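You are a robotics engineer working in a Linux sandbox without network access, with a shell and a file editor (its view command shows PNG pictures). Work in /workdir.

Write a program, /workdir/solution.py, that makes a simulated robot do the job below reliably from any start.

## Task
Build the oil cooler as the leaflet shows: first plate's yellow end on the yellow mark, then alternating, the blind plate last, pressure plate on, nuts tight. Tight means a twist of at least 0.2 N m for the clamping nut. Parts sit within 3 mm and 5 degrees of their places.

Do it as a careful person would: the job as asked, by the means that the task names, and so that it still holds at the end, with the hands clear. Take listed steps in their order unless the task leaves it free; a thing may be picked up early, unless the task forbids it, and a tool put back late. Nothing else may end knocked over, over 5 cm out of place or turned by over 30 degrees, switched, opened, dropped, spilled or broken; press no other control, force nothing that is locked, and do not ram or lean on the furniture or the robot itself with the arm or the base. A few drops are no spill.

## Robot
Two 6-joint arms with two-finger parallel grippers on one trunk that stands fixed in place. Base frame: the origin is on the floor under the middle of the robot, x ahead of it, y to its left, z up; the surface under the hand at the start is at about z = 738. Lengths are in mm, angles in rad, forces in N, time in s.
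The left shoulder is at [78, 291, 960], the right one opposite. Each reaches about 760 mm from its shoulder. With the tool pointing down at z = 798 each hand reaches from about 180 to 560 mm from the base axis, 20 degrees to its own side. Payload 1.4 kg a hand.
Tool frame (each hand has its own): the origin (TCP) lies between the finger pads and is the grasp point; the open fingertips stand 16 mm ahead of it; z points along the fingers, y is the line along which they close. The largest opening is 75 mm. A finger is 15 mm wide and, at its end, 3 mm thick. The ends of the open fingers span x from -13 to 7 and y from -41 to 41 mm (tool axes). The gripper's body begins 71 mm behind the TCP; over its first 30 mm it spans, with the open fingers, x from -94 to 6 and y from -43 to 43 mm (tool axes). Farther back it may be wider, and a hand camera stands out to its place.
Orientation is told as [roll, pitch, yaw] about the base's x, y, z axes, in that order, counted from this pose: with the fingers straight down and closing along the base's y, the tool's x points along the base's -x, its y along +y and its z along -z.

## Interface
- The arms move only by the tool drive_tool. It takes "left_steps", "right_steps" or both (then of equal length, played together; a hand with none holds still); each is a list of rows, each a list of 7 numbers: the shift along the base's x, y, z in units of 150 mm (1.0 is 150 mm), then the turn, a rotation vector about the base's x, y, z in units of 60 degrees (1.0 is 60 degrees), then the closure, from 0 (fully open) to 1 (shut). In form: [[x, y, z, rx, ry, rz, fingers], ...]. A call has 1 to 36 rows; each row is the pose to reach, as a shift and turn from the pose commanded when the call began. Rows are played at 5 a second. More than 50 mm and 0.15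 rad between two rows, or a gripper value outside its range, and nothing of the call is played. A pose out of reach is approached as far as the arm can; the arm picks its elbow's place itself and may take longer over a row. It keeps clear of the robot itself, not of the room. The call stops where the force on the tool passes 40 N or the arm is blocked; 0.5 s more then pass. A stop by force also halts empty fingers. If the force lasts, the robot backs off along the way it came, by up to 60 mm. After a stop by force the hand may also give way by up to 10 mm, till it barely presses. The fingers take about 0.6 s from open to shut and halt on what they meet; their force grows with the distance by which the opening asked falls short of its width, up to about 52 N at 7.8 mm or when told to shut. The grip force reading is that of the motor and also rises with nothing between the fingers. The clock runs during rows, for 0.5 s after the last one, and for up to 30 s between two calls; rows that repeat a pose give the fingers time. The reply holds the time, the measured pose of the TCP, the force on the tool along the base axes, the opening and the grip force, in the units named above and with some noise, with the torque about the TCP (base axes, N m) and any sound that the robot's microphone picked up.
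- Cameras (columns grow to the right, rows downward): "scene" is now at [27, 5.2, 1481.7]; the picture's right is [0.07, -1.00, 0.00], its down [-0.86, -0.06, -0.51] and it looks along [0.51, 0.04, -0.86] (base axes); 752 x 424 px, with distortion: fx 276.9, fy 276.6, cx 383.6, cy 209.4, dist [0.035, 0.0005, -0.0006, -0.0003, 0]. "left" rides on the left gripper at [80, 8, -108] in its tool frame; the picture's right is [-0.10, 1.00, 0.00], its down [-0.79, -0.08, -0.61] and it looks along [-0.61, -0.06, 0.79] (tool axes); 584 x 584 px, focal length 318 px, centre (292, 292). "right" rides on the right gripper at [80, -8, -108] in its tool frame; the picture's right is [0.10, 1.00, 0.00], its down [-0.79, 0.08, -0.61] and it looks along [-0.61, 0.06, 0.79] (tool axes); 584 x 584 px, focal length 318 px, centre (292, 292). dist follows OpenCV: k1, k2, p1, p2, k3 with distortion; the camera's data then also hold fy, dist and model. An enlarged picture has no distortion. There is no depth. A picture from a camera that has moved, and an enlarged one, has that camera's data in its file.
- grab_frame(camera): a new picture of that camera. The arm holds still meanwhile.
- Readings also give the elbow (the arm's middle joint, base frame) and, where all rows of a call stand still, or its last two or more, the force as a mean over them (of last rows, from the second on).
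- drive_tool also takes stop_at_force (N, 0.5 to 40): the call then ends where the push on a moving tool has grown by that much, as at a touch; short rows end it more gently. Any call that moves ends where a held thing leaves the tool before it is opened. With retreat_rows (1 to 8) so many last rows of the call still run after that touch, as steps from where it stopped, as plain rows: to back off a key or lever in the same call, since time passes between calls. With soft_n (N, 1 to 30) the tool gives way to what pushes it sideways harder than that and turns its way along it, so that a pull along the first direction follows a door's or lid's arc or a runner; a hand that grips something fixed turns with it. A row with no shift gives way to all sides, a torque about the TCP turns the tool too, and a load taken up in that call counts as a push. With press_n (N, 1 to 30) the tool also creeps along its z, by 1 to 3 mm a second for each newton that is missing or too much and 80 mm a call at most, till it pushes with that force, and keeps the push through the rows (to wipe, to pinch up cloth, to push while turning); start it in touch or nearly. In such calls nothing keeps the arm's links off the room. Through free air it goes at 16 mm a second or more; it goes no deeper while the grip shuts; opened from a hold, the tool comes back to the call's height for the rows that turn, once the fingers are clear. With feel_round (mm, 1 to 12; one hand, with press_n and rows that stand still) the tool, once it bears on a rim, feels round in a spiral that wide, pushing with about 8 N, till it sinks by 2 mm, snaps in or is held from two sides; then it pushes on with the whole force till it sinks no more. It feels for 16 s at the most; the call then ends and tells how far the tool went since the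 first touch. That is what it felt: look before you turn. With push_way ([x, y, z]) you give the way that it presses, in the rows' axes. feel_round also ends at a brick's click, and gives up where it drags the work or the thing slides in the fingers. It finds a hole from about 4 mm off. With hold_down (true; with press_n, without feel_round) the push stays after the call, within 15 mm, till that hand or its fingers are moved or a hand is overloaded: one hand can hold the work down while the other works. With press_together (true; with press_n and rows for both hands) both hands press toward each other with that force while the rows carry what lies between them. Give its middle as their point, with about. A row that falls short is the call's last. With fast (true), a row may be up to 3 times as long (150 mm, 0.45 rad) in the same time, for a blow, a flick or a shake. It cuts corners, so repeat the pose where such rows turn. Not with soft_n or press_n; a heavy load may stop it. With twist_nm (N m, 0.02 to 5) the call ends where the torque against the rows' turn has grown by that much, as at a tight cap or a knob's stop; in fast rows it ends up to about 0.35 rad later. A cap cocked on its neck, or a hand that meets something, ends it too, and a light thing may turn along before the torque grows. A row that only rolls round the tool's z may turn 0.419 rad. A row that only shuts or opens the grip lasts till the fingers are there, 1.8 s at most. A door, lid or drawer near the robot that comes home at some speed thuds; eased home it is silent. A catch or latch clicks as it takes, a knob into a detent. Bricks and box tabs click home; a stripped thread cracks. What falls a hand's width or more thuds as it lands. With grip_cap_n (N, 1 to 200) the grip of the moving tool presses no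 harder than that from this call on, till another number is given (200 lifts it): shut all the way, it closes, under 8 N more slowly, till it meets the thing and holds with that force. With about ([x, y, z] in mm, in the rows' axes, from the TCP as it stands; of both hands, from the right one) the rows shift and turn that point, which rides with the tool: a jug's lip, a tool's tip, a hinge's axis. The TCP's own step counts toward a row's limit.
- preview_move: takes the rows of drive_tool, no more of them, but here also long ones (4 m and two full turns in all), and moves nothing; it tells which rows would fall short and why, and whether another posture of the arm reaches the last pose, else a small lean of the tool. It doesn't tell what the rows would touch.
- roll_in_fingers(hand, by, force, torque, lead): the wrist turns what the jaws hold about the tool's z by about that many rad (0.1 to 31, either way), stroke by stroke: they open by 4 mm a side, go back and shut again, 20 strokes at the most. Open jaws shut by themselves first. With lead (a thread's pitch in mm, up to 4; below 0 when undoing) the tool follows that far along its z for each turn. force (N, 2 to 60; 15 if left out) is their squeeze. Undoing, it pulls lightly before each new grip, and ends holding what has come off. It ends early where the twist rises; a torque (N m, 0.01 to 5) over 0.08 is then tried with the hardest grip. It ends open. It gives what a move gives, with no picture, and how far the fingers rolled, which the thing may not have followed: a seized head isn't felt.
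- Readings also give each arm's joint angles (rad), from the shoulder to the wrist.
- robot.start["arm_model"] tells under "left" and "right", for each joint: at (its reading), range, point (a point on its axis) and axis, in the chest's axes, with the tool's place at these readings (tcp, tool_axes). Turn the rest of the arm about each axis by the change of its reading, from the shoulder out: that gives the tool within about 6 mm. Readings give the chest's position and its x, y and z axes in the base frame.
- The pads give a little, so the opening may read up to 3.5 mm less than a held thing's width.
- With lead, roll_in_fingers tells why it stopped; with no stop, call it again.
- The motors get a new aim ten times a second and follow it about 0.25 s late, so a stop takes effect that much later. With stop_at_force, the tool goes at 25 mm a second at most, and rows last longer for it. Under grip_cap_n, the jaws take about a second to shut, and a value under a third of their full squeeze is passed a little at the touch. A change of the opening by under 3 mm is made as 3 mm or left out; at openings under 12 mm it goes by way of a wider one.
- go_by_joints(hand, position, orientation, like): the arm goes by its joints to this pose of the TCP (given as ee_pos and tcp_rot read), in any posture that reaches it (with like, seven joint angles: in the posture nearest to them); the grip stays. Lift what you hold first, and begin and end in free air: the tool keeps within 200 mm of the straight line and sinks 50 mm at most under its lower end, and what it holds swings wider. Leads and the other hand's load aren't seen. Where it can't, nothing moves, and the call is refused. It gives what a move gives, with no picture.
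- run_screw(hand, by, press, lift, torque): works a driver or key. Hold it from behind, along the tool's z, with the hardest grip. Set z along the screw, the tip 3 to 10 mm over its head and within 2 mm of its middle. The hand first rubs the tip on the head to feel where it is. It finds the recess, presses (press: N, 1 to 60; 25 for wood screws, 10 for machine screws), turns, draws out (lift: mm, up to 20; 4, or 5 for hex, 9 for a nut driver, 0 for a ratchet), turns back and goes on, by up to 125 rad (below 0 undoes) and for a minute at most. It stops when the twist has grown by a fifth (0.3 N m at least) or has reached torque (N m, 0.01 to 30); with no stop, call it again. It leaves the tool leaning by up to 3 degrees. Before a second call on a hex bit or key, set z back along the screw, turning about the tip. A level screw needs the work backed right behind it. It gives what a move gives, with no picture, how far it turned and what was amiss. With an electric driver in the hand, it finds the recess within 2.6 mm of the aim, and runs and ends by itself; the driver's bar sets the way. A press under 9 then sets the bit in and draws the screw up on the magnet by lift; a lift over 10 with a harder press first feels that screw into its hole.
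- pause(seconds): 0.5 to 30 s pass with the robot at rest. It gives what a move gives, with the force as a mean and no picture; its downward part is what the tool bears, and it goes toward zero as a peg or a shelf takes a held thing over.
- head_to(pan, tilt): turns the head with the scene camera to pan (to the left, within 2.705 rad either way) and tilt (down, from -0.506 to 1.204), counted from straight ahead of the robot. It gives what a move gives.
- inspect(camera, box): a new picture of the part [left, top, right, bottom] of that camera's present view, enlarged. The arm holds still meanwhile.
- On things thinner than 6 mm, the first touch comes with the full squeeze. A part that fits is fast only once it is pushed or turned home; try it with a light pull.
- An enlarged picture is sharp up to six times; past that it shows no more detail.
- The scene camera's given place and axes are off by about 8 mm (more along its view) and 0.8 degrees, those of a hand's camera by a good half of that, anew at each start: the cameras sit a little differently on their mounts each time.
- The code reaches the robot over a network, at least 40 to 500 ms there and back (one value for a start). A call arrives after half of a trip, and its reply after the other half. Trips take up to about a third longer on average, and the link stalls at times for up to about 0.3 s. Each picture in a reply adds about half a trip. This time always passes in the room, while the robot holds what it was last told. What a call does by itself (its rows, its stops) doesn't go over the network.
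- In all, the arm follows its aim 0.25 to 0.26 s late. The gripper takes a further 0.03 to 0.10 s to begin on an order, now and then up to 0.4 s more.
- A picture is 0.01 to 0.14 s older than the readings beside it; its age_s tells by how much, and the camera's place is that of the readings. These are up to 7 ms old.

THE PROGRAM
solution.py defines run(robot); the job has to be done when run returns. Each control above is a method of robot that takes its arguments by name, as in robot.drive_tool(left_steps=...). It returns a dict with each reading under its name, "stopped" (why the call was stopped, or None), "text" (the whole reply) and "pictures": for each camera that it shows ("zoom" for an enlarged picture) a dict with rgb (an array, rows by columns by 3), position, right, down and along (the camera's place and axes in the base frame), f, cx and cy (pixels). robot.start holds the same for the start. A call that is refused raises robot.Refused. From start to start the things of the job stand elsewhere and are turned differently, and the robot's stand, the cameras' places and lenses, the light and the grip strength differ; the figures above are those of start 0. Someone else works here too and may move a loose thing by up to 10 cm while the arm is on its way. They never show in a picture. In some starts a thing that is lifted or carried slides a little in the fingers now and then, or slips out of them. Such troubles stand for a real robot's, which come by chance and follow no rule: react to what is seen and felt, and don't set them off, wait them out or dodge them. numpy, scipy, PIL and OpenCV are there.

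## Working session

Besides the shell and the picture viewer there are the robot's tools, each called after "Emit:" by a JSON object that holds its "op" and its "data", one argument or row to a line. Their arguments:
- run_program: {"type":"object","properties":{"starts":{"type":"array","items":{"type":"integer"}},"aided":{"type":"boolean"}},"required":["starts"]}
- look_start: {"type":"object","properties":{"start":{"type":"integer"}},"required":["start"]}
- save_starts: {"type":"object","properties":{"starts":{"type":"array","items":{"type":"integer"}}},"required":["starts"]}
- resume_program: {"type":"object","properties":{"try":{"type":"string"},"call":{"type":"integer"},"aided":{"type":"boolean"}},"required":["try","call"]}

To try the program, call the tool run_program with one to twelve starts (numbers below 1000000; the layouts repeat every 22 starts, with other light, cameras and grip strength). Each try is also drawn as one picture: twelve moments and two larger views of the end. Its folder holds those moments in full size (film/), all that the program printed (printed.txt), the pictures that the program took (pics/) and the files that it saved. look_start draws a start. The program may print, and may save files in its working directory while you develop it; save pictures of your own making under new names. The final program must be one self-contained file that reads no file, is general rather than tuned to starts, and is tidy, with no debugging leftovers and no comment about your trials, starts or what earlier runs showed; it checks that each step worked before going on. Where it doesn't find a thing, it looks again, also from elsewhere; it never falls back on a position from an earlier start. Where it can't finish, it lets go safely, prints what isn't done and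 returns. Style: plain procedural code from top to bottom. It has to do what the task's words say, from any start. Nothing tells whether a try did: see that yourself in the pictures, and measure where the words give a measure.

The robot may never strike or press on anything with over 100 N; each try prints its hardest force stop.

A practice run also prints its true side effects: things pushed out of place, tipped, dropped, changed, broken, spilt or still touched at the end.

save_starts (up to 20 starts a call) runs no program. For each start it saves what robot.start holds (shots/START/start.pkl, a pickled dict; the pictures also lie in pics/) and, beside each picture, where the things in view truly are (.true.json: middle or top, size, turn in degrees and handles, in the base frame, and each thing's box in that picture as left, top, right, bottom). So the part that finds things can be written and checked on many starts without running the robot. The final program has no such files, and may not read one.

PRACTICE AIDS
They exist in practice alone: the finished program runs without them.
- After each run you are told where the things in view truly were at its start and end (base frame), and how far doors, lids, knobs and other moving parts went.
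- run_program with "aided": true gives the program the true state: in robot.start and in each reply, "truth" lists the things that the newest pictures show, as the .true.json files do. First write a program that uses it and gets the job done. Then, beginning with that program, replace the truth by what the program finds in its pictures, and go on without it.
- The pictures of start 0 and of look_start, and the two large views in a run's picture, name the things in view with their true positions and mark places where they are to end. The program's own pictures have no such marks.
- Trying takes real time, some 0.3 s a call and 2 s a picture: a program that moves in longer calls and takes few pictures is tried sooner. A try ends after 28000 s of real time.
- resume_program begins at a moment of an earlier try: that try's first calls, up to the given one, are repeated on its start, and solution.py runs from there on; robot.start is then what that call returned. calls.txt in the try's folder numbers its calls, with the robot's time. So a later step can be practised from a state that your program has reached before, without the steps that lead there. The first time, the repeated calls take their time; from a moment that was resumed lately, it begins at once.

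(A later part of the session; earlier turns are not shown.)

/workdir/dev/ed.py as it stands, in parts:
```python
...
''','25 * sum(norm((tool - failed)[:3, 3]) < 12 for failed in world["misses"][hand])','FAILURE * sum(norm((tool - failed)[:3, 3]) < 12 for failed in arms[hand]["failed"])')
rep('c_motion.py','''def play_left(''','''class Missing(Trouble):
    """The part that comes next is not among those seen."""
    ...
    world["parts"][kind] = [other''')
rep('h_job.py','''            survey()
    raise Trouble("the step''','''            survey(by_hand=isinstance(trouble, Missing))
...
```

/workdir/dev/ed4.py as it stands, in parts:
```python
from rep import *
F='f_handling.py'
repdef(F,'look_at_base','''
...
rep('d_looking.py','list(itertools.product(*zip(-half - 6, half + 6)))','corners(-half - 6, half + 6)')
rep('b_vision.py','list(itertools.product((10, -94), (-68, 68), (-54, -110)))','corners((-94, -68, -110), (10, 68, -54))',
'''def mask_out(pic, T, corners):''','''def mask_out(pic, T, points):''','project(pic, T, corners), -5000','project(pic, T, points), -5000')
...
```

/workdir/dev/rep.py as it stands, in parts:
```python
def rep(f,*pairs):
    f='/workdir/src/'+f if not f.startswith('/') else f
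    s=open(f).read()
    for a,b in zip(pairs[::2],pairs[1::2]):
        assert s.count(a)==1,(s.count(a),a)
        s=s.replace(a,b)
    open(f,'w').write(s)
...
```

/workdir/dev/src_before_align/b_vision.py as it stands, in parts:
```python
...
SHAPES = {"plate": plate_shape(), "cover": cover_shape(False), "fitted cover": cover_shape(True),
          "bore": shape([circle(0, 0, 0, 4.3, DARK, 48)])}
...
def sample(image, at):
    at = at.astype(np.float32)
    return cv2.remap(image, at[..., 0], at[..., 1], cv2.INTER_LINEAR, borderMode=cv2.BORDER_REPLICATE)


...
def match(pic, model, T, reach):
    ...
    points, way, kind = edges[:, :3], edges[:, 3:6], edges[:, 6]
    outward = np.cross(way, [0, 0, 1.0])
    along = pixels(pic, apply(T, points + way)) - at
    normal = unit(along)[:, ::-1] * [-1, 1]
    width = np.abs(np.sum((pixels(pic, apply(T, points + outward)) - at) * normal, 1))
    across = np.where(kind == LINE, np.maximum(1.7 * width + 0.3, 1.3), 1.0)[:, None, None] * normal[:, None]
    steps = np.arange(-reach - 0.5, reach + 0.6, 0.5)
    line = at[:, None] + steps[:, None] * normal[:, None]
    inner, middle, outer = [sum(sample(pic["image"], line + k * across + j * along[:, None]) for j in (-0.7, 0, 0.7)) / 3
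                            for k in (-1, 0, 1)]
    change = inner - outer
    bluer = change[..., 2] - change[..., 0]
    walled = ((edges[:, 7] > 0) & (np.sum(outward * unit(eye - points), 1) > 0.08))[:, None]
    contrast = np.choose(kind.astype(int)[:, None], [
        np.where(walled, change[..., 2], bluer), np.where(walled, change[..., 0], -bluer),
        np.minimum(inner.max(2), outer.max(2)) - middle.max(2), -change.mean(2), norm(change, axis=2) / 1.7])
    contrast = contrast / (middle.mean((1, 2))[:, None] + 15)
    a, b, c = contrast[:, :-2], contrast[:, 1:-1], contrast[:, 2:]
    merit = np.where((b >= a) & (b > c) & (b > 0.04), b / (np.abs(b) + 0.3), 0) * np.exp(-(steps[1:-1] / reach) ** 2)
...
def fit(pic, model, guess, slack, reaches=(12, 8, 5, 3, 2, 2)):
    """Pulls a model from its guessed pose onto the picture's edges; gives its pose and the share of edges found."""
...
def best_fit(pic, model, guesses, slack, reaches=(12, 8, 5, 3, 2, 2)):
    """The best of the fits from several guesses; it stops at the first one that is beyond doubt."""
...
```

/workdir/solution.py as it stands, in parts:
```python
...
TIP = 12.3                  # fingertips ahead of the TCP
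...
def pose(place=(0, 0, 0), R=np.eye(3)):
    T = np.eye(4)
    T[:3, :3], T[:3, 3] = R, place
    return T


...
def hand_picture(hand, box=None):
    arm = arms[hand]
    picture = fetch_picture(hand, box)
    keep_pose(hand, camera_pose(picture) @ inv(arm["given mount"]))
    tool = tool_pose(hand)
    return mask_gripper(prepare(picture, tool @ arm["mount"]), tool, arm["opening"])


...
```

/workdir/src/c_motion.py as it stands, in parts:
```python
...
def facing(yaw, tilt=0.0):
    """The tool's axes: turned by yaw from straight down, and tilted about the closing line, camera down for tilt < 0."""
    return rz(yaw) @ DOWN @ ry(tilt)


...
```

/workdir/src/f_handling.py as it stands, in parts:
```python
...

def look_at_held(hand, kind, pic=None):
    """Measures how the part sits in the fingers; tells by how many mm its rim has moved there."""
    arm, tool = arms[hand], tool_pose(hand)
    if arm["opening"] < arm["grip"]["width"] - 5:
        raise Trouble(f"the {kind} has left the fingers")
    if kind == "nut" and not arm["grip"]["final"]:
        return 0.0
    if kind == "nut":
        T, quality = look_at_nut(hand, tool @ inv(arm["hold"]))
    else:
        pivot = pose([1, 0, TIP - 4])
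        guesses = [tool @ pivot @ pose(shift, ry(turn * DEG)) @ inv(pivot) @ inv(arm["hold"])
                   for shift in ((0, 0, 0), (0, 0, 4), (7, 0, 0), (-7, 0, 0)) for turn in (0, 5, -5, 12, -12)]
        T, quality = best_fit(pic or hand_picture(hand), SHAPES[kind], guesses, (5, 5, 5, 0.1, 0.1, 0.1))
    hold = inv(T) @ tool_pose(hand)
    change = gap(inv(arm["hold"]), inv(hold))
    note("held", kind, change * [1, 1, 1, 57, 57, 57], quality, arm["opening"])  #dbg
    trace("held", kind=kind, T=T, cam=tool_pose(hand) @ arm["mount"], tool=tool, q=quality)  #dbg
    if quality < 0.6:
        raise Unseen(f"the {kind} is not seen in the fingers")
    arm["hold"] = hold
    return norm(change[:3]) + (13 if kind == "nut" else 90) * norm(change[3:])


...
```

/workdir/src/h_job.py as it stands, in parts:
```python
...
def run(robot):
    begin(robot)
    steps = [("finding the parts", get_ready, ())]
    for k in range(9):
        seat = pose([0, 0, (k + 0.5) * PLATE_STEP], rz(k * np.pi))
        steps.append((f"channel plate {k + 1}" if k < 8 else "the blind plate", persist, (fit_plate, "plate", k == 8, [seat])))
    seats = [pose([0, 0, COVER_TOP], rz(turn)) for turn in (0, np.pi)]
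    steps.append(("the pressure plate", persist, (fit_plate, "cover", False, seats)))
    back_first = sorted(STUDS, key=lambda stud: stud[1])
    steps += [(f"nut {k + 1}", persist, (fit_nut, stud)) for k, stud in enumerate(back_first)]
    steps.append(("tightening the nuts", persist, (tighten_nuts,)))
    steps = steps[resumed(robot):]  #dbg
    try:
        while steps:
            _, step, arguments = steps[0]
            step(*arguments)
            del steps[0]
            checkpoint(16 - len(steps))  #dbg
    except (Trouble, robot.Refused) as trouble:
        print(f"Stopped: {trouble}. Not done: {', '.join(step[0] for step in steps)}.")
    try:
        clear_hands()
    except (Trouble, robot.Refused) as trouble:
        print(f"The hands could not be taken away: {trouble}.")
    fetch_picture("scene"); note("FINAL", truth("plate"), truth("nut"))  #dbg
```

```bash
cd /workdir/dev && cat > ed7.py <<'EOF'
from rep import *
rep('f_handling.py',
'''        pivot = pose([1, 0, TIP - 4])
''','''        pic, pivot, slack = hand_picture(hand), pose([1, 0, TIP - 4]), (5, 5, 5, 0.1, 0.1, 0.1)
''',
'''        T, quality = best_fit(pic or hand_picture(hand), SHAPES[kind], guesses, (5, 5, 5, 0.1, 0.1, 0.1))
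''','''        unmoved = fit(pic, SHAPES[kind], guesses[0], slack, (4, 3, 2, 2))
        T, quality = max(unmoved, best_fit(pic, SHAPES[kind], guesses, slack), key=lambda result: result[1])
''',
'def look_at_held(hand, kind, pic=None):','def look_at_held(hand, kind):')
rep('h_job.py',
'''        steps.append((f"channel plate {k + 1}" if k < 8 else "the blind plate", persist, (fit_plate, "plate", k == 8, [seat])))
''','''        name = f"channel plate {k + 1}" if k < 8 else "the blind plate"
        steps.append((name, persist, (fit_plate, "plate", k == 8, [seat])))
''')
rep('b_vision.py',
'''    inner, middle, outer = [sum(sample(pic["image"], line + k * across + j * along[:, None]) for j in (-0.7, 0, 0.7)) / 3
                            for k in (-1, 0, 1)]
''','''    inner, middle, outer = [sum(sample(pic["image"], row + j * along[:, None]) for j in (-0.7, 0, 0.7)) / 3
                            for row in (line - across, line, line + across)]
''')
rep('c_motion.py',
'''"""The tool's axes: turned by yaw from straight down, and tilted about the closing line, camera down for tilt < 0."""''',
'''"""The tool's axes: turned by yaw from straight down and tilted about the closing line (camera down if < 0)."""''')
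EOF
python ed7.py; cd ..; grep -n "look_at_held(" src/*.py; for f in src/[a-y]*.py; do echo $f; head -3 $f | cat -A | cut -c1-40; tail -2 $f | cat -A | cut -c1-40; done; ./build.sh final; awk 'length>120' solution.py; python dev/names.py
```

```text
src/f_handling.py:26:def look_at_held(hand, kind):
src/f_handling.py:128:    look_at_held(hand, kind)
src/f_handling.py:185:        look_at_held(hand, kind)
src/f_handling.py:202:        look_at_held(hand, kind)
src/f_handling.py:206:        moved = look_at_held(hand, kind)
src/g_nuts.py:25:        look_at_held(hand, "nut")
src/a_geometry.py
"""Builds the plate oil cooler: eight ch
$
Lengths are in mm and poses are 4 x 4 ma
    return min(reserves(hand, T))$
$
src/b_vision.py
$
# --------------------------------------
$
    return found$
$
src/c_motion.py
$
# --------------------------------------
$
        travel(hand, parking_pose(hand),
$
src/d_looking.py
$
# --------------------------------------
$
        arm["given mount"] = arm["mount"
$
src/e_planning.py
$
# --------------------------------------
$
            for turn in np.arange(0, 360
$
src/f_handling.py
$
# --------------------------------------
$
    return seated$
$
src/g_nuts.py
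$
# --------------------------------------
$
            return max(twists[:2]) > TWI
    raise Trouble("the nut does not get 
src/h_job.py
$
# --------------------------------------
$
        print(f"The hands could not be t
    fetch_picture("scene"); note("FINAL"
```

```bash
cd /workdir && echo >> src/g_nuts.py && ./build.sh && grep -c "" solution.py && cat dev/m.py
```

```text
1695
# margins of runs
import re,glob,sys,numpy as np
def arr(s): return np.array(s.split(),float)
for d in sorted(sum([glob.glob('/workdir/runs/%s*'%r) for r in sys.argv[1:]],[])):
    try: N=open(d+'/notes.txt').read()
    except: continue
    def low(pat,n=2):
        v=sorted((float(m[1]),int(m[0])) for m in re.findall(r' p(\d+) \d+s\] '+pat,N));return ' '.join('%.2f(p%d)'%x for x in v[:n])
    print('==',d[14:],re.findall(r'\[c.*END.*',N),'hovers',N.count('] hover'),'nut at',N.count('] nut at'),'plans',N.count('] PLAN'),'downs',N.count('] down'),'lying',N.count('] lying'),'gaps',N.count('] GAP'),'sounds',N.count('SOUND'))
    print('   base',low(r'base \[.*\] ([\d.]+)',3),'| lying',low(r'lying \w+ \[.*\] ([\d.]+)'),'| held',low(r'held \w+ \[.*\] ([\d.]+)'),'| seated',low(r'SEATED\? \[.*\] ([\d.]+)',1),'| view',low(r'view \w+ ([\d.]+)',1),'| fingers',low(r'fingers \w+ \[.*\] ([\d.]+)',1))
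    B=np.array([arr(m) for m in re.findall(r'\] base \[(.*)\]',N)]);S=np.array([arr(m) for m in re.findall(r'SEATED\? \[(.*?)\]',N)])
    P=[(float(a),arr(b)) for a,b in re.findall(r'on pins ([\d.]+) \[(.*)\]',N)]
    if len(S): print('   base off',np.abs(B).max(0).round(1),'seat off',np.abs(S).max(0).round(1),'on pins moved',[round(a,1) for a,b in P])
    for l in re.findall(r'\[c.*(?:TROUBLE|Error)[^(]*',N): print('   ',l[:150])
```

Emit:
{"op": "run_program", "data": {
  "starts": [88,89,90,91,92,93,94,95,96,97,98,99],
  "aided": true
}}

```text
start 88: the program ran to its end; ended at 1621 s after 941 calls; force stops 0; side effects: none; picture: runs/037_start88/film.png
truly, at the start (base frame, mm): channel plate middle [369.0, 332.0, 753.0], turned -91.0 degrees; channel plate middle [457.0, 331.0, 753.0], turned -91.0 degrees; channel plate middle [545.0, 330.0, 753.0], turned -91.0 degrees; channel plate middle [633.0, 328.0, 753.0], turned -91.0 degrees; channel plate middle [344.0, -184.0, 753.0], turned -87.0 degrees; channel plate middle [432.0, -180.0, 753.0], turned -87.0 degrees; channel plate middle [519.0, -176.0, 753.0], turned -87.0 degrees; channel plate middle [607.0, -172.0, 753.0], turned -87.0 degrees; blind plate middle [615.0, 84.0, 753.0], turned -89.0 degrees; pressure plate middle [360.0, 57.0, 754.0], turned -89.0 degrees; clamping nut middle [455.0, 468.0, 745.0], turned -85.0 degrees; clamping nut middle [505.0, 474.0, 745.0], turned -92.0 degrees; clamping nut middle [509.0, -356.0, 745.0], turned -89.0 degrees; clamping nut middle [584.0, -313.0, 745.0], turned -110.0 degrees; plate rest middle [476.0, -178.0, 744.0], turned -87.0 degrees; distance tube middle [452.0, -403.0, 820.0], turned -90.0 degrees
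truly, at the end (base frame, mm): channel plate middle [507.0, 77.0, 799.0], turned -90.0 degrees; channel plate middle [506.0, 77.0, 791.0], turned -89.0 degrees; channel plate middle [506.0, 78.0, 795.0], turned 90.0 degrees; channel plate middle [507.0, 76.0, 807.0], turned -90.0 degrees; channel plate middle [507.0, 78.0, 811.0], turned 90.0 degrees; channel plate middle [507.0, 77.0, 803.0], turned 90.0 degrees; channel plate middle [506.0, 77.0, 815.0], turned -90.0 degrees; pressure plate middle [507.0, 76.0, 842.0], turned -90.0 degrees; clamping nut middle [544.0, 25.0, 841.0], turned -173.0 degrees; clamping nut middle [543.0, 129.0, 841.0], turned -160.0 degrees; clamping nut middle [470.0, 25.0, 841.0], turned -99.0 degrees; clamping nut middle [469.0, 129.0, 841.0], turned -149.0 degrees; retaining cap middle [356.0, -549.0, 745.0], turned -90.0 degrees; filter candle middle [426.0, -601.0, 809.0], turned -90.0 degrees; distance tube middle [453.0, -519.0, 820.0], turned -90.0 degrees; bronze bush middle [351.0, -679.0, 752.0], turned -90.0 degrees
Looking again: the right arm was stopped: stopped in row 3 (right hand): the held thing left the tool; the commanded pose is now the measured one.

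start 89: the program ran to its end; ended at 1610 s after 1009 calls; force stops 0; side effects: none; picture: runs/037_start89/film.png
truly, at the start (base frame, mm): channel plate middle [407.0, 267.0, 760.0], turned -94.0 degrees; channel plate middle [495.0, 260.0, 760.0], turned -94.0 degrees; channel plate middle [583.0, 253.0, 760.0], turned -94.0 degrees; channel plate middle [670.0, 246.0, 760.0], turned -94.0 degrees; channel plate middle [364.0, -229.0, 760.0], turned -91.0 degrees; channel plate middle [452.0, -231.0, 760.0], turned -91.0 degrees; channel plate middle [540.0, -233.0, 760.0], turned -91.0 degrees; channel plate middle [628.0, -235.0, 760.0], turned -91.0 degrees; blind plate middle [652.0, -27.0, 760.0], turned -94.0 degrees; pressure plate middle [403.0, 3.0, 761.0], turned -86.0 degrees; clamping nut middle [429.0, 442.0, 752.0], turned 93.0 degrees; clamping nut middle [613.0, 384.0, 752.0], turned -79.0 degrees; clamping nut middle [425.0, -384.0, 752.0], turned -110.0 degrees; clamping nut middle [527.0, -369.0, 752.0], turned -82.0 degrees; plate rest middle [496.0, -232.0, 751.0], turned -91.0 degrees; plate rest middle [539.0, 256.0, 751.0], turned -94.0 degrees
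truly, at the end (base frame, mm): channel plate middle [535.0, 18.0, 802.0], turned 88.0 degrees; channel plate middle [535.0, 17.0, 798.0], turned -92.0 degrees; channel plate middle [535.0, 17.0, 814.0], turned -92.0 degrees; channel plate middle [536.0, 19.0, 818.0], turned 88.0 degrees; channel plate middle [534.0, 19.0, 810.0], turned 88.0 degrees; channel plate middle [535.0, 18.0, 806.0], turned -92.0 degrees; channel plate middle [536.0, 19.0, 822.0], turned -92.0 degrees; pressure plate middle [534.0, 18.0, 849.0], turned -92.0 degrees; clamping nut middle [500.0, 72.0, 848.0], turned 9.0 degrees; clamping nut middle [574.0, 69.0, 848.0], turned -162.0 degrees; clamping nut middle [496.0, -32.0, 848.0], turned -135.0 degrees; clamping nut middle [570.0, -35.0, 848.0], turned -87.0 degrees; retaining cap middle [357.0, -600.0, 752.0], turned -92.0 degrees; distance tube middle [455.0, -574.0, 826.0], turned -92.0 degrees; drive shaft middle [457.0, -516.0, 831.0], turned -92.0 degrees; filter candle middle [424.0, -655.0, 816.0], turned -92.0 degrees

start 90: the program ran to its end; ended at 1733 s after 1056 calls; force stops 0; side effects: none; picture: runs/037_start90/film.png
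truly, at the start (base frame, mm): channel plate middle [374.0, 325.0, 760.0], turned -88.0 degrees; channel plate middle [462.0, 327.0, 760.0], turned -88.0 degrees; channel plate middle [550.0, 330.0, 760.0], turned -88.0 degrees; channel plate middle [638.0, 332.0, 760.0], turned -88.0 degrees; channel plate middle [393.0, -157.0, 760.0], turned -80.0 degrees; channel plate middle [480.0, -141.0, 760.0], turned -80.0 degrees; channel plate middle [566.0, -125.0, 760.0], turned -80.0 degrees; channel plate middle [653.0, -109.0, 760.0], turned -80.0 degrees; blind plate middle [647.0, 119.0, 760.0], turned -80.0 degrees; pressure plate middle [376.0, 81.0, 761.0], turned -85.0 degrees; clamping nut middle [433.0, 477.0, 752.0], turned 38.0 degrees; clamping nut middle [494.0, 499.0, 752.0], turned -89.0 degrees; clamping nut middle [414.0, -295.0, 752.0], turned -110.0 degrees; clamping nut middle [525.0, -319.0, 752.0], turned -86.0 degrees; distance tube middle [518.0, -377.0, 826.0], turned -85.0 degrees; drive shaft middle [523.0, -435.0, 831.0], turned -85.0 degrees
truly, at the end (base frame, mm): channel plate middle [532.0, 104.0, 806.0], turned -85.0 degrees; channel plate middle [533.0, 105.0, 802.0], turned 95.0 degrees; channel plate middle [533.0, 105.0, 798.0], turned -85.0 degrees; pressure plate middle [532.0, 104.0, 849.0], turned -85.0 degrees; clamping nut middle [574.0, 56.0, 848.0], turned -28.0 degrees; clamping nut middle [565.0, 160.0, 848.0], turned -145.0 degrees; clamping nut middle [491.0, 153.0, 848.0], turned -175.0 degrees; clamping nut middle [500.0, 50.0, 848.0], turned -40.0 degrees; retaining cap middle [435.0, -531.0, 752.0], turned -85.0 degrees; bronze bush middle [440.0, -661.0, 759.0], turned -85.0 degrees; filter candle middle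 [508.0, -577.0, 816.0], turned -85.0 degrees; distance tube middle [529.0, -493.0, 826.0], turned -85.0 degrees; filter candle middle [513.0, -633.0, 816.0], turned -85.0 degrees; drive shaft middle [523.0, -435.0, 831.0], turned -85.0 degrees; distance tube middle [518.0, -377.0, 826.0], turned -85.0 degrees; filter candle middle [564.0, -572.0, 816.0], turned -85.0 degrees
Looking again: the nut is not where it was.

start 91: the program ran to its end; ended at 1704 s after 1115 calls; force stops 0; side effects: none; picture: runs/037_start91/film.png
truly, at the start (base frame, mm): channel plate middle [303.0, 372.0, 755.0], turned -85.0 degrees; channel plate middle [391.0, 380.0, 755.0], turned -85.0 degrees; channel plate middle [479.0, 387.0, 755.0], turned -85.0 degrees; channel plate middle [567.0, 394.0, 755.0], turned -85.0 degrees; channel plate middle [354.0, -138.0, 755.0], turned -85.0 degrees; channel plate middle [442.0, -130.0, 755.0], turned -85.0 degrees; channel plate middle [529.0, -122.0, 755.0], turned -85.0 degrees; channel plate middle [617.0, -114.0, 755.0], turned -85.0 degrees; blind plate middle [592.0, 168.0, 755.0], turned -84.0 degrees; pressure plate middle [340.0, 140.0, 756.0], turned -86.0 degrees; clamping nut middle [390.0, 506.0, 747.0], turned -86.0 degrees; clamping nut middle [531.0, 533.0, 747.0], turned -83.0 degrees; clamping nut middle [551.0, -292.0, 747.0], turned -116.0 degrees; clamping nut middle [648.0, -261.0, 747.0], turned -104.0 degrees; distance tube middle [487.0, -349.0, 821.0], turned -84.0 degrees; drive shaft middle [494.0, -407.0, 825.0], turned -84.0 degrees
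truly, at the end (base frame, mm): channel plate middle [491.0, 132.0, 797.0], turned 96.0 degrees; channel plate middle [492.0, 133.0, 793.0], turned -84.0 degrees; pressure plate middle [492.0, 133.0, 843.0], turned -84.0 degrees; clamping nut middle [534.0, 86.0, 842.0], turned -164.0 degrees; clamping nut middle [522.0, 189.0, 842.0], turned -149.0 degrees; clamping nut middle [460.0, 78.0, 842.0], turned -162.0 degrees; clamping nut middle [449.0, 181.0, 842.0], turned -123.0 degrees; retaining cap middle [407.0, -505.0, 746.0], turned -84.0 degrees; filter candle middle [481.0, -549.0, 810.0], turned -84.0 degrees; bronze bush middle [415.0, -635.0, 753.0], turned -84.0 degrees; filter candle middle [487.0, -604.0, 810.0], turned -84.0 degrees; distance tube middle [500.0, -464.0, 821.0], turned -84.0 degrees; drive shaft middle [494.0, -407.0, 825.0], turned -84.0 degrees; plate rest middle [435.0, 383.0, 746.0], turned -85.0 degrees; distance tube middle [487.0, -349.0, 821.0], turned -84.0 degrees; filter candle middle [537.0, -543.0, 810.0], turned -84.0 degrees
Looking again: the right arm was stopped: stopped in row 3 (right hand): the held thing left the tool; the commanded pose is now the measured one.
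Looking again: the fingers did not get down beside the nut.

start 92: the program ran to its end; ended at 1626 s after 936 calls; force stops 0; side effects: none; picture: runs/037_start92/film.png
truly, at the start (base frame, mm): channel plate middle [379.0, 280.0, 752.0], turned -94.0 degrees; channel plate middle [467.0, 274.0, 752.0], turned -94.0 degrees; channel plate middle [555.0, 268.0, 752.0], turned -94.0 degrees; channel plate middle [642.0, 262.0, 752.0], turned -94.0 degrees; channel plate middle [371.0, -210.0, 752.0], turned -93.0 degrees; channel plate middle [458.0, -214.0, 752.0], turned -93.0 degrees; channel plate middle [546.0, -219.0, 752.0], turned -93.0 degrees; channel plate middle [634.0, -224.0, 752.0], turned -93.0 degrees; blind plate middle [625.0, 6.0, 752.0], turned -94.0 degrees; pressure plate middle [380.0, 27.0, 753.0], turned -93.0 degrees; clamping nut middle [503.0, 405.0, 744.0], turned -104.0 degrees; clamping nut middle [571.0, 408.0, 744.0], turned -92.0 degrees; clamping nut middle [447.0, -345.0, 744.0], turned -145.0 degrees; clamping nut middle [519.0, -411.0, 744.0], turned -67.0 degrees; plate rest middle [502.0, -217.0, 743.0], turned -93.0 degrees; plate rest middle [511.0, 271.0, 743.0], turned -94.0 degrees
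truly, at the end (base frame, mm): channel plate middle [517.0, 20.0, 798.0], turned -93.0 degrees; channel plate middle [517.0, 20.0, 790.0], turned -93.0 degrees; channel plate middle [517.0, 20.0, 794.0], turned 87.0 degrees; channel plate middle [517.0, 20.0, 810.0], turned 87.0 degrees; channel plate middle [516.0, 21.0, 802.0], turned 87.0 degrees; channel plate middle [517.0, 20.0, 806.0], turned -93.0 degrees; channel plate middle [517.0, 21.0, 814.0], turned -93.0 degrees; pressure plate middle [516.0, 20.0, 841.0], turned -93.0 degrees; clamping nut middle [556.0, 71.0, 840.0], turned 171.0 degrees; clamping nut middle [482.0, 75.0, 840.0], turned 158.0 degrees; clamping nut middle [551.0, -33.0, 840.0], turned -153.0 degrees; clamping nut middle [477.0, -29.0, 840.0], turned -89.0 degrees; retaining cap middle [332.0, -596.0, 743.0], turned -93.0 degrees; distance tube middle [430.0, -571.0, 818.0], turned -93.0 degrees; drive shaft middle [433.0, -513.0, 822.0], turned -93.0 degrees; filter candle middle [398.0, -651.0, 807.0], turned -93.0 degrees

start 93: the program ran to its end; ended at 1725 s after 1219 calls; force stops 0; side effects: none; picture: runs/037_start93/film.png
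truly, at the start (base frame, mm): channel plate middle [375.0, 261.0, 762.0], turned -90.0 degrees; channel plate middle [463.0, 261.0, 762.0], turned -90.0 degrees; channel plate middle [551.0, 261.0, 762.0], turned -90.0 degrees; channel plate middle [639.0, 261.0, 762.0], turned -90.0 degrees; channel plate middle [393.0, -241.0, 762.0], turned -84.0 degrees; channel plate middle [481.0, -231.0, 762.0], turned -84.0 degrees; channel plate middle [568.0, -222.0, 762.0], turned -84.0 degrees; channel plate middle [656.0, -212.0, 762.0], turned -84.0 degrees; blind plate middle [657.0, 43.0, 762.0], turned -92.0 degrees; pressure plate middle [410.0, -1.0, 763.0], turned -84.0 degrees; clamping nut middle [425.0, 398.0, 754.0], turned -89.0 degrees; clamping nut middle [535.0, 411.0, 754.0], turned -70.0 degrees; clamping nut middle [453.0, -398.0, 754.0], turned 126.0 degrees; clamping nut middle [566.0, -414.0, 754.0], turned -78.0 degrees; distance tube middle [508.0, -466.0, 829.0], turned -86.0 degrees; drive shaft middle [512.0, -524.0, 833.0], turned -86.0 degrees
truly, at the end (base frame, mm): channel plate middle [535.0, 15.0, 808.0], turned -86.0 degrees; channel plate middle [534.0, 16.0, 804.0], turned 94.0 degrees; channel plate middle [535.0, 15.0, 800.0], turned -87.0 degrees; channel plate middle [534.0, 15.0, 824.0], turned -86.0 degrees; channel plate middle [535.0, 17.0, 820.0], turned 94.0 degrees; channel plate middle [535.0, 17.0, 812.0], turned 93.0 degrees; channel plate middle [535.0, 17.0, 816.0], turned -86.0 degrees; pressure plate middle [533.0, 15.0, 851.0], turned -86.0 degrees; clamping nut middle [494.0, 65.0, 850.0], turned 75.0 degrees; clamping nut middle [568.0, 70.0, 850.0], turned -140.0 degrees; clamping nut middle [574.0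, -34.0, 850.0], turned 158.0 degrees; clamping nut middle [500.0, -38.0, 850.0], turned -122.0 degrees; retaining cap middle [420.0, -618.0, 754.0], turned -86.0 degrees; distance tube middle [508.0, -466.0, 829.0], turned -86.0 degrees; drive shaft middle [512.0, -524.0, 833.0], turned -86.0 degrees; distance tube middle [515.0, -582.0, 829.0], turned -86.0 degrees

start 94: the program ran to its end; ended at 1654 s after 1032 calls; force stops 0; side effects: none; picture: runs/037_start94/film.png
truly, at the start (base frame, mm): channel plate middle [356.0, 295.0, 756.0], turned -87.0 degrees; channel plate middle [444.0, 300.0, 756.0], turned -87.0 degrees; channel plate middle [532.0, 304.0, 756.0], turned -87.0 degrees; channel plate middle [620.0, 309.0, 756.0], turned -87.0 degrees; channel plate middle [388.0, -201.0, 756.0], turned -82.0 degrees; channel plate middle [475.0, -189.0, 756.0], turned -82.0 degrees; channel plate middle [562.0, -178.0, 756.0], turned -82.0 degrees; channel plate middle [649.0, -166.0, 756.0], turned -82.0 degrees; blind plate middle [647.0, 70.0, 756.0], turned -96.0 degrees; pressure plate middle [381.0, 42.0, 757.0], turned -86.0 degrees; clamping nut middle [409.0, 437.0, 748.0], turned -80.0 degrees; clamping nut middle [525.0, 436.0, 748.0], turned -77.0 degrees; clamping nut middle [491.0, -353.0, 748.0], turned -70.0 degrees; clamping nut middle [631.0, -357.0, 748.0], turned -163.0 degrees; distance tube middle [489.0, -435.0, 823.0], turned -88.0 degrees; drive shaft middle [491.0, -493.0, 827.0], turned -88.0 degrees
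truly, at the end (base frame, mm): channel plate middle [532.0, 46.0, 802.0], turned -88.0 degrees; channel plate middle [531.0, 46.0, 798.0], turned 92.0 degrees; channel plate middle [531.0, 46.0, 794.0], turned -88.0 degrees; channel plate middle [532.0, 46.0, 818.0], turned -89.0 degrees; channel plate middle [533.0, 46.0, 810.0], turned -88.0 degrees; channel plate middle [532.0, 46.0, 806.0], turned 92.0 degrees; channel plate middle [532.0, 46.0, 814.0], turned 92.0 degrees; pressure plate middle [531.0, 45.0, 845.0], turned -88.0 degrees; clamping nut middle [493.0, 96.0, 844.0], turned 174.0 degrees; clamping nut middle [567.0, 99.0, 844.0], turned -140.0 degrees; clamping nut middle [570.0, -5.0, 844.0], turned -70.0 degrees; clamping nut middle [496.0, -8.0, 844.0], turned 160.0 degrees; retaining cap middle [397.0, -584.0, 748.0], turned -88.0 degrees; filter candle middle [467.0, -634.0, 812.0], turned -88.0 degrees; distance tube middle [493.0, -551.0, 823.0], turned -88.0 degrees; drive shaft middle [491.0, -493.0, 827.0], turned -88.0 degrees
Looking again: the nut is not where it was.

start 95: the program ran to its end; ended at 1770 s after 1042 calls; force stops 0; side effects: none; picture: runs/037_start95/film.png
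truly, at the start (base frame, mm): channel plate middle [370.0, 253.0, 747.0], turned -87.0 degrees; channel plate middle [458.0, 258.0, 747.0], turned -87.0 degrees; channel plate middle [546.0, 263.0, 747.0], turned -87.0 degrees; channel plate middle [634.0, 268.0, 747.0], turned -87.0 degrees; channel plate middle [420.0, -246.0, 747.0], turned -86.0 degrees; channel plate middle [507.0, -239.0, 747.0], turned -86.0 degrees; channel plate middle [595.0, -233.0, 747.0], turned -86.0 degrees; channel plate middle [683.0, -226.0, 747.0], turned -86.0 degrees; blind plate middle [658.0, 39.0, 747.0], turned -96.0 degrees; pressure plate middle [405.0, 13.0, 748.0], turned -85.0 degrees; clamping nut middle [343.0, 383.0, 739.0], turned -111.0 degrees; clamping nut middle [511.0, 400.0, 739.0], turned -83.0 degrees; clamping nut middle [410.0, -378.0, 739.0], turned -118.0 degrees; clamping nut middle [465.0, -396.0, 739.0], turned -114.0 degrees; distance tube middle [507.0, -479.0, 813.0], turned -87.0 degrees; drive shaft middle [510.0, -537.0, 818.0], turned -87.0 degrees
truly, at the end (base frame, mm): channel plate middle [537.0, 2.0, 801.0], turned -87.0 degrees; channel plate middle [537.0, 2.0, 793.0], turned -87.0 degrees; channel plate middle [537.0, 2.0, 785.0], turned -87.0 degrees; channel plate middle [537.0, 2.0, 809.0], turned -87.0 degrees; channel plate middle [537.0, 3.0, 797.0], turned 93.0 degrees; channel plate middle [537.0, 2.0, 789.0], turned 93.0 degrees; channel plate middle [538.0, 3.0, 805.0], turned 93.0 degrees; pressure plate middle [536.0, 2.0, 836.0], turned -87.0 degrees; clamping nut middle [497.0, 52.0, 835.0], turned 149.0 degrees; clamping nut middle [571.0, 56.0, 835.0], turned -151.0 degrees; clamping nut middle [577.0, -47.0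, 835.0], turned -109.0 degrees; clamping nut middle [503.0, -51.0, 835.0], turned -140.0 degrees; retaining cap middle [418.0, -630.0, 739.0], turned -87.0 degrees; distance tube middle [507.0, -479.0, 813.0], turned -87.0 degrees; drive shaft middle [510.0, -537.0, 818.0], turned -87.0 degrees; distance tube middle [513.0, -595.0, 813.0], turned -87.0 degrees

start 96: the program ran to its end; ended at 1594 s after 940 calls; force stops 0; side effects: none; picture: runs/037_start96/film.png
truly, at the start (base frame, mm): channel plate middle [339.0, 302.0, 748.0], turned -88.0 degrees; channel plate middle [427.0, 305.0, 748.0], turned -88.0 degrees; channel plate middle [515.0, 307.0, 748.0], turned -88.0 degrees; channel plate middle [603.0, 310.0, 748.0], turned -88.0 degrees; channel plate middle [366.0, -187.0, 748.0], turned -84.0 degrees; channel plate middle [453.0, -178.0, 748.0], turned -84.0 degrees; channel plate middle [541.0, -169.0, 748.0], turned -84.0 degrees; channel plate middle [628.0, -160.0, 748.0], turned -84.0 degrees; blind plate middle [628.0, 98.0, 748.0], turned -93.0 degrees; pressure plate middle [362.0, 48.0, 749.0], turned -89.0 degrees; clamping nut middle [348.0, 459.0, 740.0], turned -64.0 degrees; clamping nut middle [435.0, 443.0, 740.0], turned -65.0 degrees; clamping nut middle [406.0, -324.0, 740.0], turned -59.0 degrees; clamping nut middle [491.0, -331.0, 740.0], turned -123.0 degrees; distance tube middle [477.0, -402.0, 814.0], turned -85.0 degrees; drive shaft middle [482.0, -460.0, 818.0], turned -85.0 degrees
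truly, at the end (base frame, mm): channel plate middle [495.0, 79.0, 794.0], turned -86.0 degrees; channel plate middle [497.0, 79.0, 790.0], turned 95.0 degrees; channel plate middle [495.0, 79.0, 786.0], turned -85.0 degrees; channel plate middle [497.0, 79.0, 797.0], turned 95.0 degrees; channel plate middle [495.0, 79.0, 801.0], turned -86.0 degrees; channel plate middle [496.0, 80.0, 805.0], turned 94.0 degrees; channel plate middle [497.0, 79.0, 809.0], turned -86.0 degrees; pressure plate middle [496.0, 79.0, 836.0], turned -85.0 degrees; clamping nut middle [463.0, 25.0, 835.0], turned -99.0 degrees; clamping nut middle [537.0, 31.0, 835.0], turned -134.0 degrees; clamping nut middle [455.0, 129.0, 835.0], turned -89.0 degrees; clamping nut middle [529.0, 135.0, 835.0], turned -85.0 degrees; retaining cap middle [392.0, -556.0, 739.0], turned -85.0 degrees; filter candle middle [465.0, -602.0, 803.0], turned -85.0 degrees; distance tube middle [487.0, -518.0, 814.0], turned -85.0 degrees; drive shaft middle [482.0, -460.0, 818.0], turned -85.0 degrees
Looking again: the left arm was stopped: stopped in row 5 (left hand): the held thing left the tool; the commanded pose is now the measured one.
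Looking again: no nut was found that a hand can get at.

start 97: the program ran to its end; ended at 1715 s after 967 calls; force stops 0; side effects: none; picture: runs/037_start97/film.png
truly, at the start (base frame, mm): channel plate middle [368.0, 287.0, 757.0], turned -82.0 degrees; channel plate middle [455.0, 300.0, 757.0], turned -82.0 degrees; channel plate middle [542.0, 313.0, 757.0], turned -82.0 degrees; channel plate middle [629.0, 326.0, 757.0], turned -82.0 degrees; channel plate middle [393.0, -190.0, 757.0], turned -90.0 degrees; channel plate middle [481.0, -190.0, 757.0], turned -90.0 degrees; channel plate middle [569.0, -189.0, 757.0], turned -90.0 degrees; channel plate middle [657.0, -188.0, 757.0], turned -90.0 degrees; blind plate middle [644.0, 70.0, 757.0], turned -73.0 degrees; pressure plate middle [393.0, 43.0, 758.0], turned -89.0 degrees; clamping nut middle [427.0, 425.0, 749.0], turned -91.0 degrees; clamping nut middle [469.0, 455.0, 749.0], turned -89.0 degrees; clamping nut middle [493.0, -326.0, 749.0], turned -66.0 degrees; clamping nut middle [557.0, -348.0, 749.0], turned -70.0 degrees; distance tube middle [504.0, -416.0, 823.0], turned -86.0 degrees; drive shaft middle [509.0, -474.0, 828.0], turned -86.0 degrees
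truly, at the end (base frame, mm): channel plate middle [524.0, 67.0, 803.0], turned -86.0 degrees; channel plate middle [525.0, 67.0, 795.0], turned -86.0 degrees; channel plate middle [525.0, 67.0, 799.0], turned 94.0 degrees; channel plate middle [525.0, 67.0, 819.0], turned -85.0 degrees; channel plate middle [524.0, 66.0, 811.0], turned -85.0 degrees; channel plate middle [525.0, 67.0, 807.0], turned 95.0 degrees; channel plate middle [525.0, 66.0, 815.0], turned 95.0 degrees; pressure plate middle [525.0, 65.0, 846.0], turned -86.0 degrees; clamping nut middle [565.0, 17.0, 845.0], turned -138.0 degrees; clamping nut middle [557.0, 121.0, 845.0], turned -140.0 degrees; clamping nut middle [484.0, 115.0, 845.0], turned -89.0 degrees; clamping nut middle [492.0, 11.0, 845.0], turned -108.0 degrees; retaining cap middle [419.0, -569.0, 749.0], turned -86.0 degrees; filter candle middle [492.0, -615.0, 813.0], turned -86.0 degrees; distance tube middle [513.0, -531.0, 823.0], turned -86.0 degrees; drive shaft middle [509.0, -474.0, 828.0], turned -86.0 degrees

start 98: the program ran to its end; ended at 1527 s after 980 calls; force stops 0; side effects: none; picture: runs/037_start98/film.png
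truly, at the start (base frame, mm): channel plate middle [364.0, 341.0, 751.0], turned -83.0 degrees; channel plate middle [451.0, 353.0, 751.0], turned -83.0 degrees; channel plate middle [538.0, 364.0, 751.0], turned -83.0 degrees; channel plate middle [626.0, 375.0, 751.0], turned -83.0 degrees; channel plate middle [380.0, -140.0, 751.0], turned -84.0 degrees; channel plate middle [467.0, -130.0, 751.0], turned -84.0 degrees; channel plate middle [555.0, -120.0, 751.0], turned -84.0 degrees; channel plate middle [642.0, -111.0, 751.0], turned -84.0 degrees; blind plate middle [642.0, 105.0, 751.0], turned -93.0 degrees; pressure plate middle [371.0, 96.0, 752.0], turned -87.0 degrees; clamping nut middle [422.0, 500.0, 743.0], turned -106.0 degrees; clamping nut middle [489.0, 495.0, 743.0], turned -73.0 degrees; clamping nut middle [465.0, -293.0, 743.0], turned -151.0 degrees; plate rest middle [511.0, -125.0, 742.0], turned -84.0 degrees; plate rest middle [495.0, 358.0, 742.0], turned -83.0 degrees; distance tube middle [496.0, -351.0, 817.0], turned -85.0 degrees
truly, at the end (base frame, mm): channel plate middle [515.0, 131.0, 789.0], turned -85.0 degrees; channel plate middle [514.0, 131.0, 793.0], turned 94.0 degrees; pressure plate middle [514.0, 131.0, 840.0], turned -85.0 degrees; clamping nut middle [547.0, 186.0, 839.0], turned -170.0 degrees; clamping nut middle [556.0, 83.0, 839.0], turned -141.0 degrees; clamping nut middle [482.0, 77.0, 839.0], turned 176.0 degrees; clamping nut middle [473.0, 180.0, 839.0], turned -80.0 degrees; retaining cap middle [412.0, -504.0, 743.0], turned -85.0 degrees; bronze bush middle [416.0, -634.0, 750.0], turned -85.0 degrees; filter candle middle [485.0, -550.0, 807.0], turned -85.0 degrees; filter candle middle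 [489.0, -606.0, 807.0], turned -85.0 degrees; distance tube middle [506.0, -466.0, 817.0], turned -85.0 degrees; drive shaft middle [501.0, -408.0, 822.0], turned -85.0 degrees; distance tube middle [496.0, -351.0, 817.0], turned -85.0 degrees; filter candle middle [540.0, -546.0, 807.0], turned -85.0 degrees; filter candle middle [545.0, -601.0, 807.0], turned -85.0 degrees

start 99: the program ran to its end; ended at 2729 s after 1204 calls; force stops 0; side effects: none; picture: runs/037_start99/film.png
truly, at the start (base frame, mm): channel plate middle [367.0, 207.0, 762.0], turned -89.0 degrees; channel plate middle [455.0, 209.0, 762.0], turned -89.0 degrees; channel plate middle [543.0, 210.0, 762.0], turned -89.0 degrees; channel plate middle [631.0, 212.0, 762.0], turned -89.0 degrees; channel plate middle [350.0, -260.0, 762.0], turned -85.0 degrees; channel plate middle [438.0, -252.0, 762.0], turned -85.0 degrees; channel plate middle [525.0, -244.0, 762.0], turned -85.0 degrees; channel plate middle [613.0, -236.0, 762.0], turned -85.0 degrees; blind plate middle [626.0, -9.0, 762.0], turned -94.0 degrees; pressure plate middle [371.0, -30.0, 763.0], turned -87.0 degrees; clamping nut middle [443.0, 350.0, 754.0], turned -2.0 degrees; clamping nut middle [584.0, 371.0, 754.0], turned -75.0 degrees; clamping nut middle [389.0, -396.0, 754.0], turned -75.0 degrees; clamping nut middle [594.0, -403.0, 754.0], turned -69.0 degrees; plate rest middle [482.0, -248.0, 753.0], turned -85.0 degrees; scrap tray middle [552.0, 583.0, 761.0], turned -90.0 degrees
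truly, at the end (base frame, mm): channel plate middle [512.0, -12.0, 820.0], turned 89.0 degrees; channel plate middle [513.0, -12.0, 816.0], turned -90.0 degrees; channel plate middle [511.0, -12.0, 808.0], turned -90.0 degrees; channel plate middle [512.0, -11.0, 812.0], turned 90.0 degrees; channel plate middle [512.0, -12.0, 804.0], turned 90.0 degrees; channel plate middle [512.0, -12.0, 800.0], turned -90.0 degrees; channel plate middle [512.0, -12.0, 824.0], turned -90.0 degrees; pressure plate middle [511.0, -11.0, 851.0], turned -90.0 degrees; clamping nut middle [403.0, 207.0, 759.0], turned -27.0 degrees; clamping nut middle [549.0, 40.0, 850.0], turned 42.0 degrees; clamping nut middle [475.0, 40.0, 850.0], turned -147.0 degrees; clamping nut middle [549.0, -64.0, 850.0], turned 68.0 degrees; distance tube middle [453.0, -491.0, 828.0], turned -90.0 degrees; drive shaft middle [453.0, -549.0, 832.0], turned -90.0 degrees; retaining cap middle [356.0, -636.0, 753.0], turned -90.0 degrees; distance tube middle [453.0, -607.0, 828.0], turned -90.0 degrees
Looking again: the plate is not seen in the fingers.
Looking again: the left arm was stopped: stopped in row 3 (left hand): the held thing left the tool; the commanded pose is now the measured one.
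Looking again: the left arm was stopped: stopped in row 5 (left hand): the held thing left the tool; the commanded pose is now the measured one.
Looking again: the left arm was stopped: stopped in row 5 (left hand): the held thing left the tool; the commanded pose is now the measured one.
Looking again: no nut was found that a hand can get at.
Looking again: no nut was found that a hand can get at.
Looking again: no nut was found that a hand can get at.
Looking again: no nut was found that a hand can get at.
Looking again: no nut was found that a hand can get at.
Looking again: no nut was found that a hand can get at.
Looking again: no nut was found that a hand can get at.
Looking again: no nut was found that a hand can get at.
Looking again: no nut was found that a hand can get at.
Looking again: no nut was found that a hand can get at.
Stopped: the step failed ten times. Not done: nut 4, tightening the nuts.
```

```bash
cd /workdir/dev; python m.py 037 | cut -c1-260
```

```text
== 037_start88 ['[c941 p206 1900s] END 1620.40'] hovers 10 nut at 8 plans 18 downs 17 lying 47 gaps 12 sounds 0
   base 0.78(p69) 0.78(p169) 0.78(p183) | lying 0.80(p79) 0.85(p71) | held 0.75(p80) 0.79(p48) | seated 0.85(p131) | view 0.84(p12) | fingers 0.41(p19)
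   base off [2.2 1.8 1.  0.6 0.7 0.2] seat off [1.5 0.9 0.6 0.6 0.7 0.3] on pins moved [0.4, 1.8, 0.1, 0.4, 0.1, 0.2, 0.2, 0.3, 0.6, 0.9]
    [c667 p171 1325s] TROUBLE the right arm was stopped: stopped in row 3 
== 037_start89 ['[c1009 p187 1916s] END 1610.30'] hovers 10 nut at 8 plans 17 downs 17 lying 46 gaps 12 sounds 0
   base 0.74(p71) 0.74(p103) 0.78(p47) | lying 0.83(p125) 0.84(p41) | held 0.73(p52) 0.74(p108) | seated 0.81(p129) | view 0.77(p11) | fingers 0.93(p5)
   base off [2.5 1.4 1.2 0.7 0.5 0.3] seat off [1.3 0.8 0.7 0.4 0.3 0.3] on pins moved [0.2, 0.7, 0.2, 0.1, 0.1, 0.4, 0.3, 0.1, 0.2, 0.7]
== 037_start90 ['[c1056 p213 2090s] END 1732.60'] hovers 10 nut at 8 plans 21 downs 21 lying 55 gaps 12 sounds 0
   base 0.77(p87) 0.79(p193) 0.80(p115) | lying 0.85(p63) 0.86(p89) | held 0.78(p64) 0.80(p65) | seated 0.82(p61) | view 0.83(p6) | fingers 0.87(p13)
   base off [2.5 2.1 2.2 0.5 1.1 0.7] seat off [1.3 0.9 1.5 0.5 0.4 0.2] on pins moved [0.1, 0.7, 0.3, 0.2, 0.2, 0.3, 0.1, 0.4, 0.1, 0.3]
    [c706 p170 1291s] TROUBLE the nut is not where it was 
== 037_start91 ['[c1115 p218 2009s] END 1703.90'] hovers 10 nut at 8 plans 20 downs 23 lying 56 gaps 12 sounds 0
   base 0.78(p71) 0.80(p63) 0.80(p118) | lying 0.84(p73) 0.84(p120) | held 0.80(p76) 0.80(p121) | seated 0.46(p112) | view 0.81(p22) | fingers 0.93(p15)
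   base off [3.8 1.6 1.  0.7 0.6 0.5] seat off [1.3 3.5 4.2 7.  0.8 0.4] on pins moved [0.1, 0.1, 0.1, 0.3, 0.2, 0.2, 0.2, 0.1, 0.1, 0.3]
    [c305 p103 612s] TROUBLE the right arm was stopped: stopped in row 3 
    [c680 p164 1073s] TROUBLE the fingers did not get down beside the nut 
== 037_start92 ['[c936 p188 1950s] END 1625.80'] hovers 10 nut at 8 plans 17 downs 17 lying 47 gaps 12 sounds 0
   base 0.75(p138) 0.76(p150) 0.78(p39) | lying 0.86(p169) 0.87(p57) | held 0.80(p68) 0.80(p84) | seated 0.84(p69) | view 0.84(p21) | fingers 0.89(p5)
   base off [2.6 1.6 1.  0.9 0.4 0.3] seat off [1.3 0.9 0.7 0.6 0.3 0.3] on pins moved [0.2, 1.1, 0.1, 0.1, 0.3, 0.1, 0.3, 0.3, 0.2, 0.8]
== 037_start93 ['[c1219 p201 2194s] END 1724.80'] hovers 10 nut at 8 plans 17 downs 17 lying 60 gaps 12 sounds 0
   base 0.73(p103) 0.75(p71) 0.76(p63) | lying 0.81(p81) 0.84(p57) | held 0.71(p59) 0.78(p83) | seated 0.82(p130) | view 0.83(p16) | fingers 0.91(p5)
   base off [2.5 1.2 1.  0.6 0.5 0.3] seat off [1.3 0.9 0.7 0.5 0.2 0.4] on pins moved [0.1, 1.0, 2.9, 0.4, 0.2, 0.5, 0.1, 0.3, 0.1, 0.2]
== 037_start94 ['[c1032 p204 1996s] END 1654.10'] hovers 10 nut at 8 plans 19 downs 18 lying 50 gaps 12 sounds 0
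   base 0.67(p142) 0.70(p135) 0.75(p107) | lying 0.82(p73) 0.82(p85) | held 0.77(p130) 0.78(p68) | seated 0.80(p113) | view 0.80(p20) | fingers 0.92(p5)
   base off [2.4 1.8 4.2 0.6 0.6 0.3] seat off [0.9 0.8 0.7 0.5 0.2 0.4] on pins moved [0.3, 0.5, 0.1, 0.3, 0.1, 0.1, 0.2, 0.2, 0.5, 0.4]
    [c677 p161 1280s] TROUBLE the nut is not where it was 
== 037_start95 ['[c1042 p191 2030s] END 1769.10'] hovers 10 nut at 8 plans 18 downs 18 lying 48 gaps 12 sounds 0
   base 0.70(p154) 0.74(p55) 0.74(p127) | lying 0.81(p129) 0.83(p73) | held 0.75(p76) 0.75(p131) | seated 0.77(p61) | view 0.79(p12) | fingers 0.94(p3)
   base off [2.5 1.7 1.4 0.6 0.4 0.3] seat off [1.4 1.  0.6 0.4 0.4 0.1] on pins moved [0.2, 0.1, 0.3, 0.1, 0.2, 0.2, 0.5, 0.4, 0.3, 0.6]
== 037_start96 ['[c940 p247 2039s] END 1593.50'] hovers 10 nut at 8 plans 18 downs 18 lying 48 gaps 12 sounds 1
   base 0.73(p71) 0.77(p47) 0.77(p70) | lying 0.76(p141) 0.82(p140) | held 0.69(p74) 0.76(p76) | seated 0.78(p77) | view 0.80(p10) | fingers 0.92(p3)
   base off [1.8 1.  2.3 0.7 0.6 0.4] seat off [1.3 1.  1.1 0.4 0.7 0.5] on pins moved [0.4, 0.5, 0.2, 1.2, 0.2, 0.1, 0.1, 0.2, 0.7, 0.6]
    [c472 p142 881s] TROUBLE the left arm was stopped: stopped in row 5 
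    [c645 p183 1310s] TROUBLE no nut was found that a hand can get at 
== 037_start97 ['[c967 p193 2063s] END 1714.40'] hovers 10 nut at 8 plans 18 downs 18 lying 50 gaps 12 sounds 0
   base 0.75(p63) 0.76(p107) 0.80(p106) | lying 0.84(p109) 0.85(p85) | held 0.79(p110) 0.79(p111) | seated 0.79(p113) | view 0.81(p22) | fingers 0.91(p3)
   base off [2.4 1.6 1.3 0.9 0.5 0.3] seat off [1.1 0.8 0.8 0.6 0.6 0.4] on pins moved [0.2, 1.0, 0.1, 0.2, 0.4, 0.3, 0.2, 1.1, 0.3, 0.1]
== 037_start98 ['[c980 p201 1843s] END 1527.10'] hovers 10 nut at 8 plans 20 downs 21 lying 54 gaps 12 sounds 0
   base 0.78(p143) 0.79(p99) 0.79(p123) | lying 0.77(p158) 0.78(p146) | held 0.76(p70) 0.78(p120) | seated 0.83(p45) | view 0.82(p6) | fingers 0.91(p15)
   base off [2.2 1.  1.9 0.7 0.8 0.6] seat off [1.8 0.9 1.6 0.2 0.5 0.2] on pins moved [0.3, 0.3, 0.2, 0.4, 0.2, 0.4, 0.3, 0.3, 0.3, 0.2]
== 037_start99 ['[c1204 p546 3711s] END 2728.20'] hovers 10 nut at 6 plans 22 downs 21 lying 47 gaps 6 sounds 0
   base 0.74(p242) 0.75(p55) 0.76(p205) | lying 0.76(p258) 0.76(p259) | held 0.39(p109) 0.77(p148) | seated 0.19(p131) | view 0.83(p22) | fingers 0.92(p13)
   base off [4.3 1.7 1.5 0.4 0.7 0.5] seat off [0.9 0.8 0.9 1.1 0.5 0.6] on pins moved [0.1, 0.1, 0.2, 0.2, 0.1, 0.1, 0.2, 0.2, 0.2, 0.3]
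    [c306 p109 654s] TROUBLE the plate is not seen in the fingers 
    [c331 p122 706s] TROUBLE the left arm was stopped: stopped in row 3 
    [c567 p177 1110s] TROUBLE the left arm was stopped: stopped in row 5 
    [c610 p208 1222s] TROUBLE the left arm was stopped: stopped in row 5 
    [c878 p284 1854s] TROUBLE no nut was found that a hand can get at 
    [c914 p313 2055s] TROUBLE no nut was found that a hand can get at 
    [c950 p342 2264s] TROUBLE no nut was found that a hand can get at 
    [c986 p371 2464s] TROUBLE no nut was found that a hand can get at 
    [c1022 p400 2674s] TROUBLE no nut was found that a hand can get at 
    [c1058 p429 2871s] TROUBLE no nut was found that a hand can get at 
    [c1094 p458 3066s] TROUBLE no nut was found that a hand can get at 
    [c1130 p487 3273s] TROUBLE no nut was found that a hand can get at 
    [c1166 p516 3483s] TROUBLE no nut was found that a hand can get at 
    [c1202 p545 3697s] TROUBLE no nut was found that a hand can get at 
```

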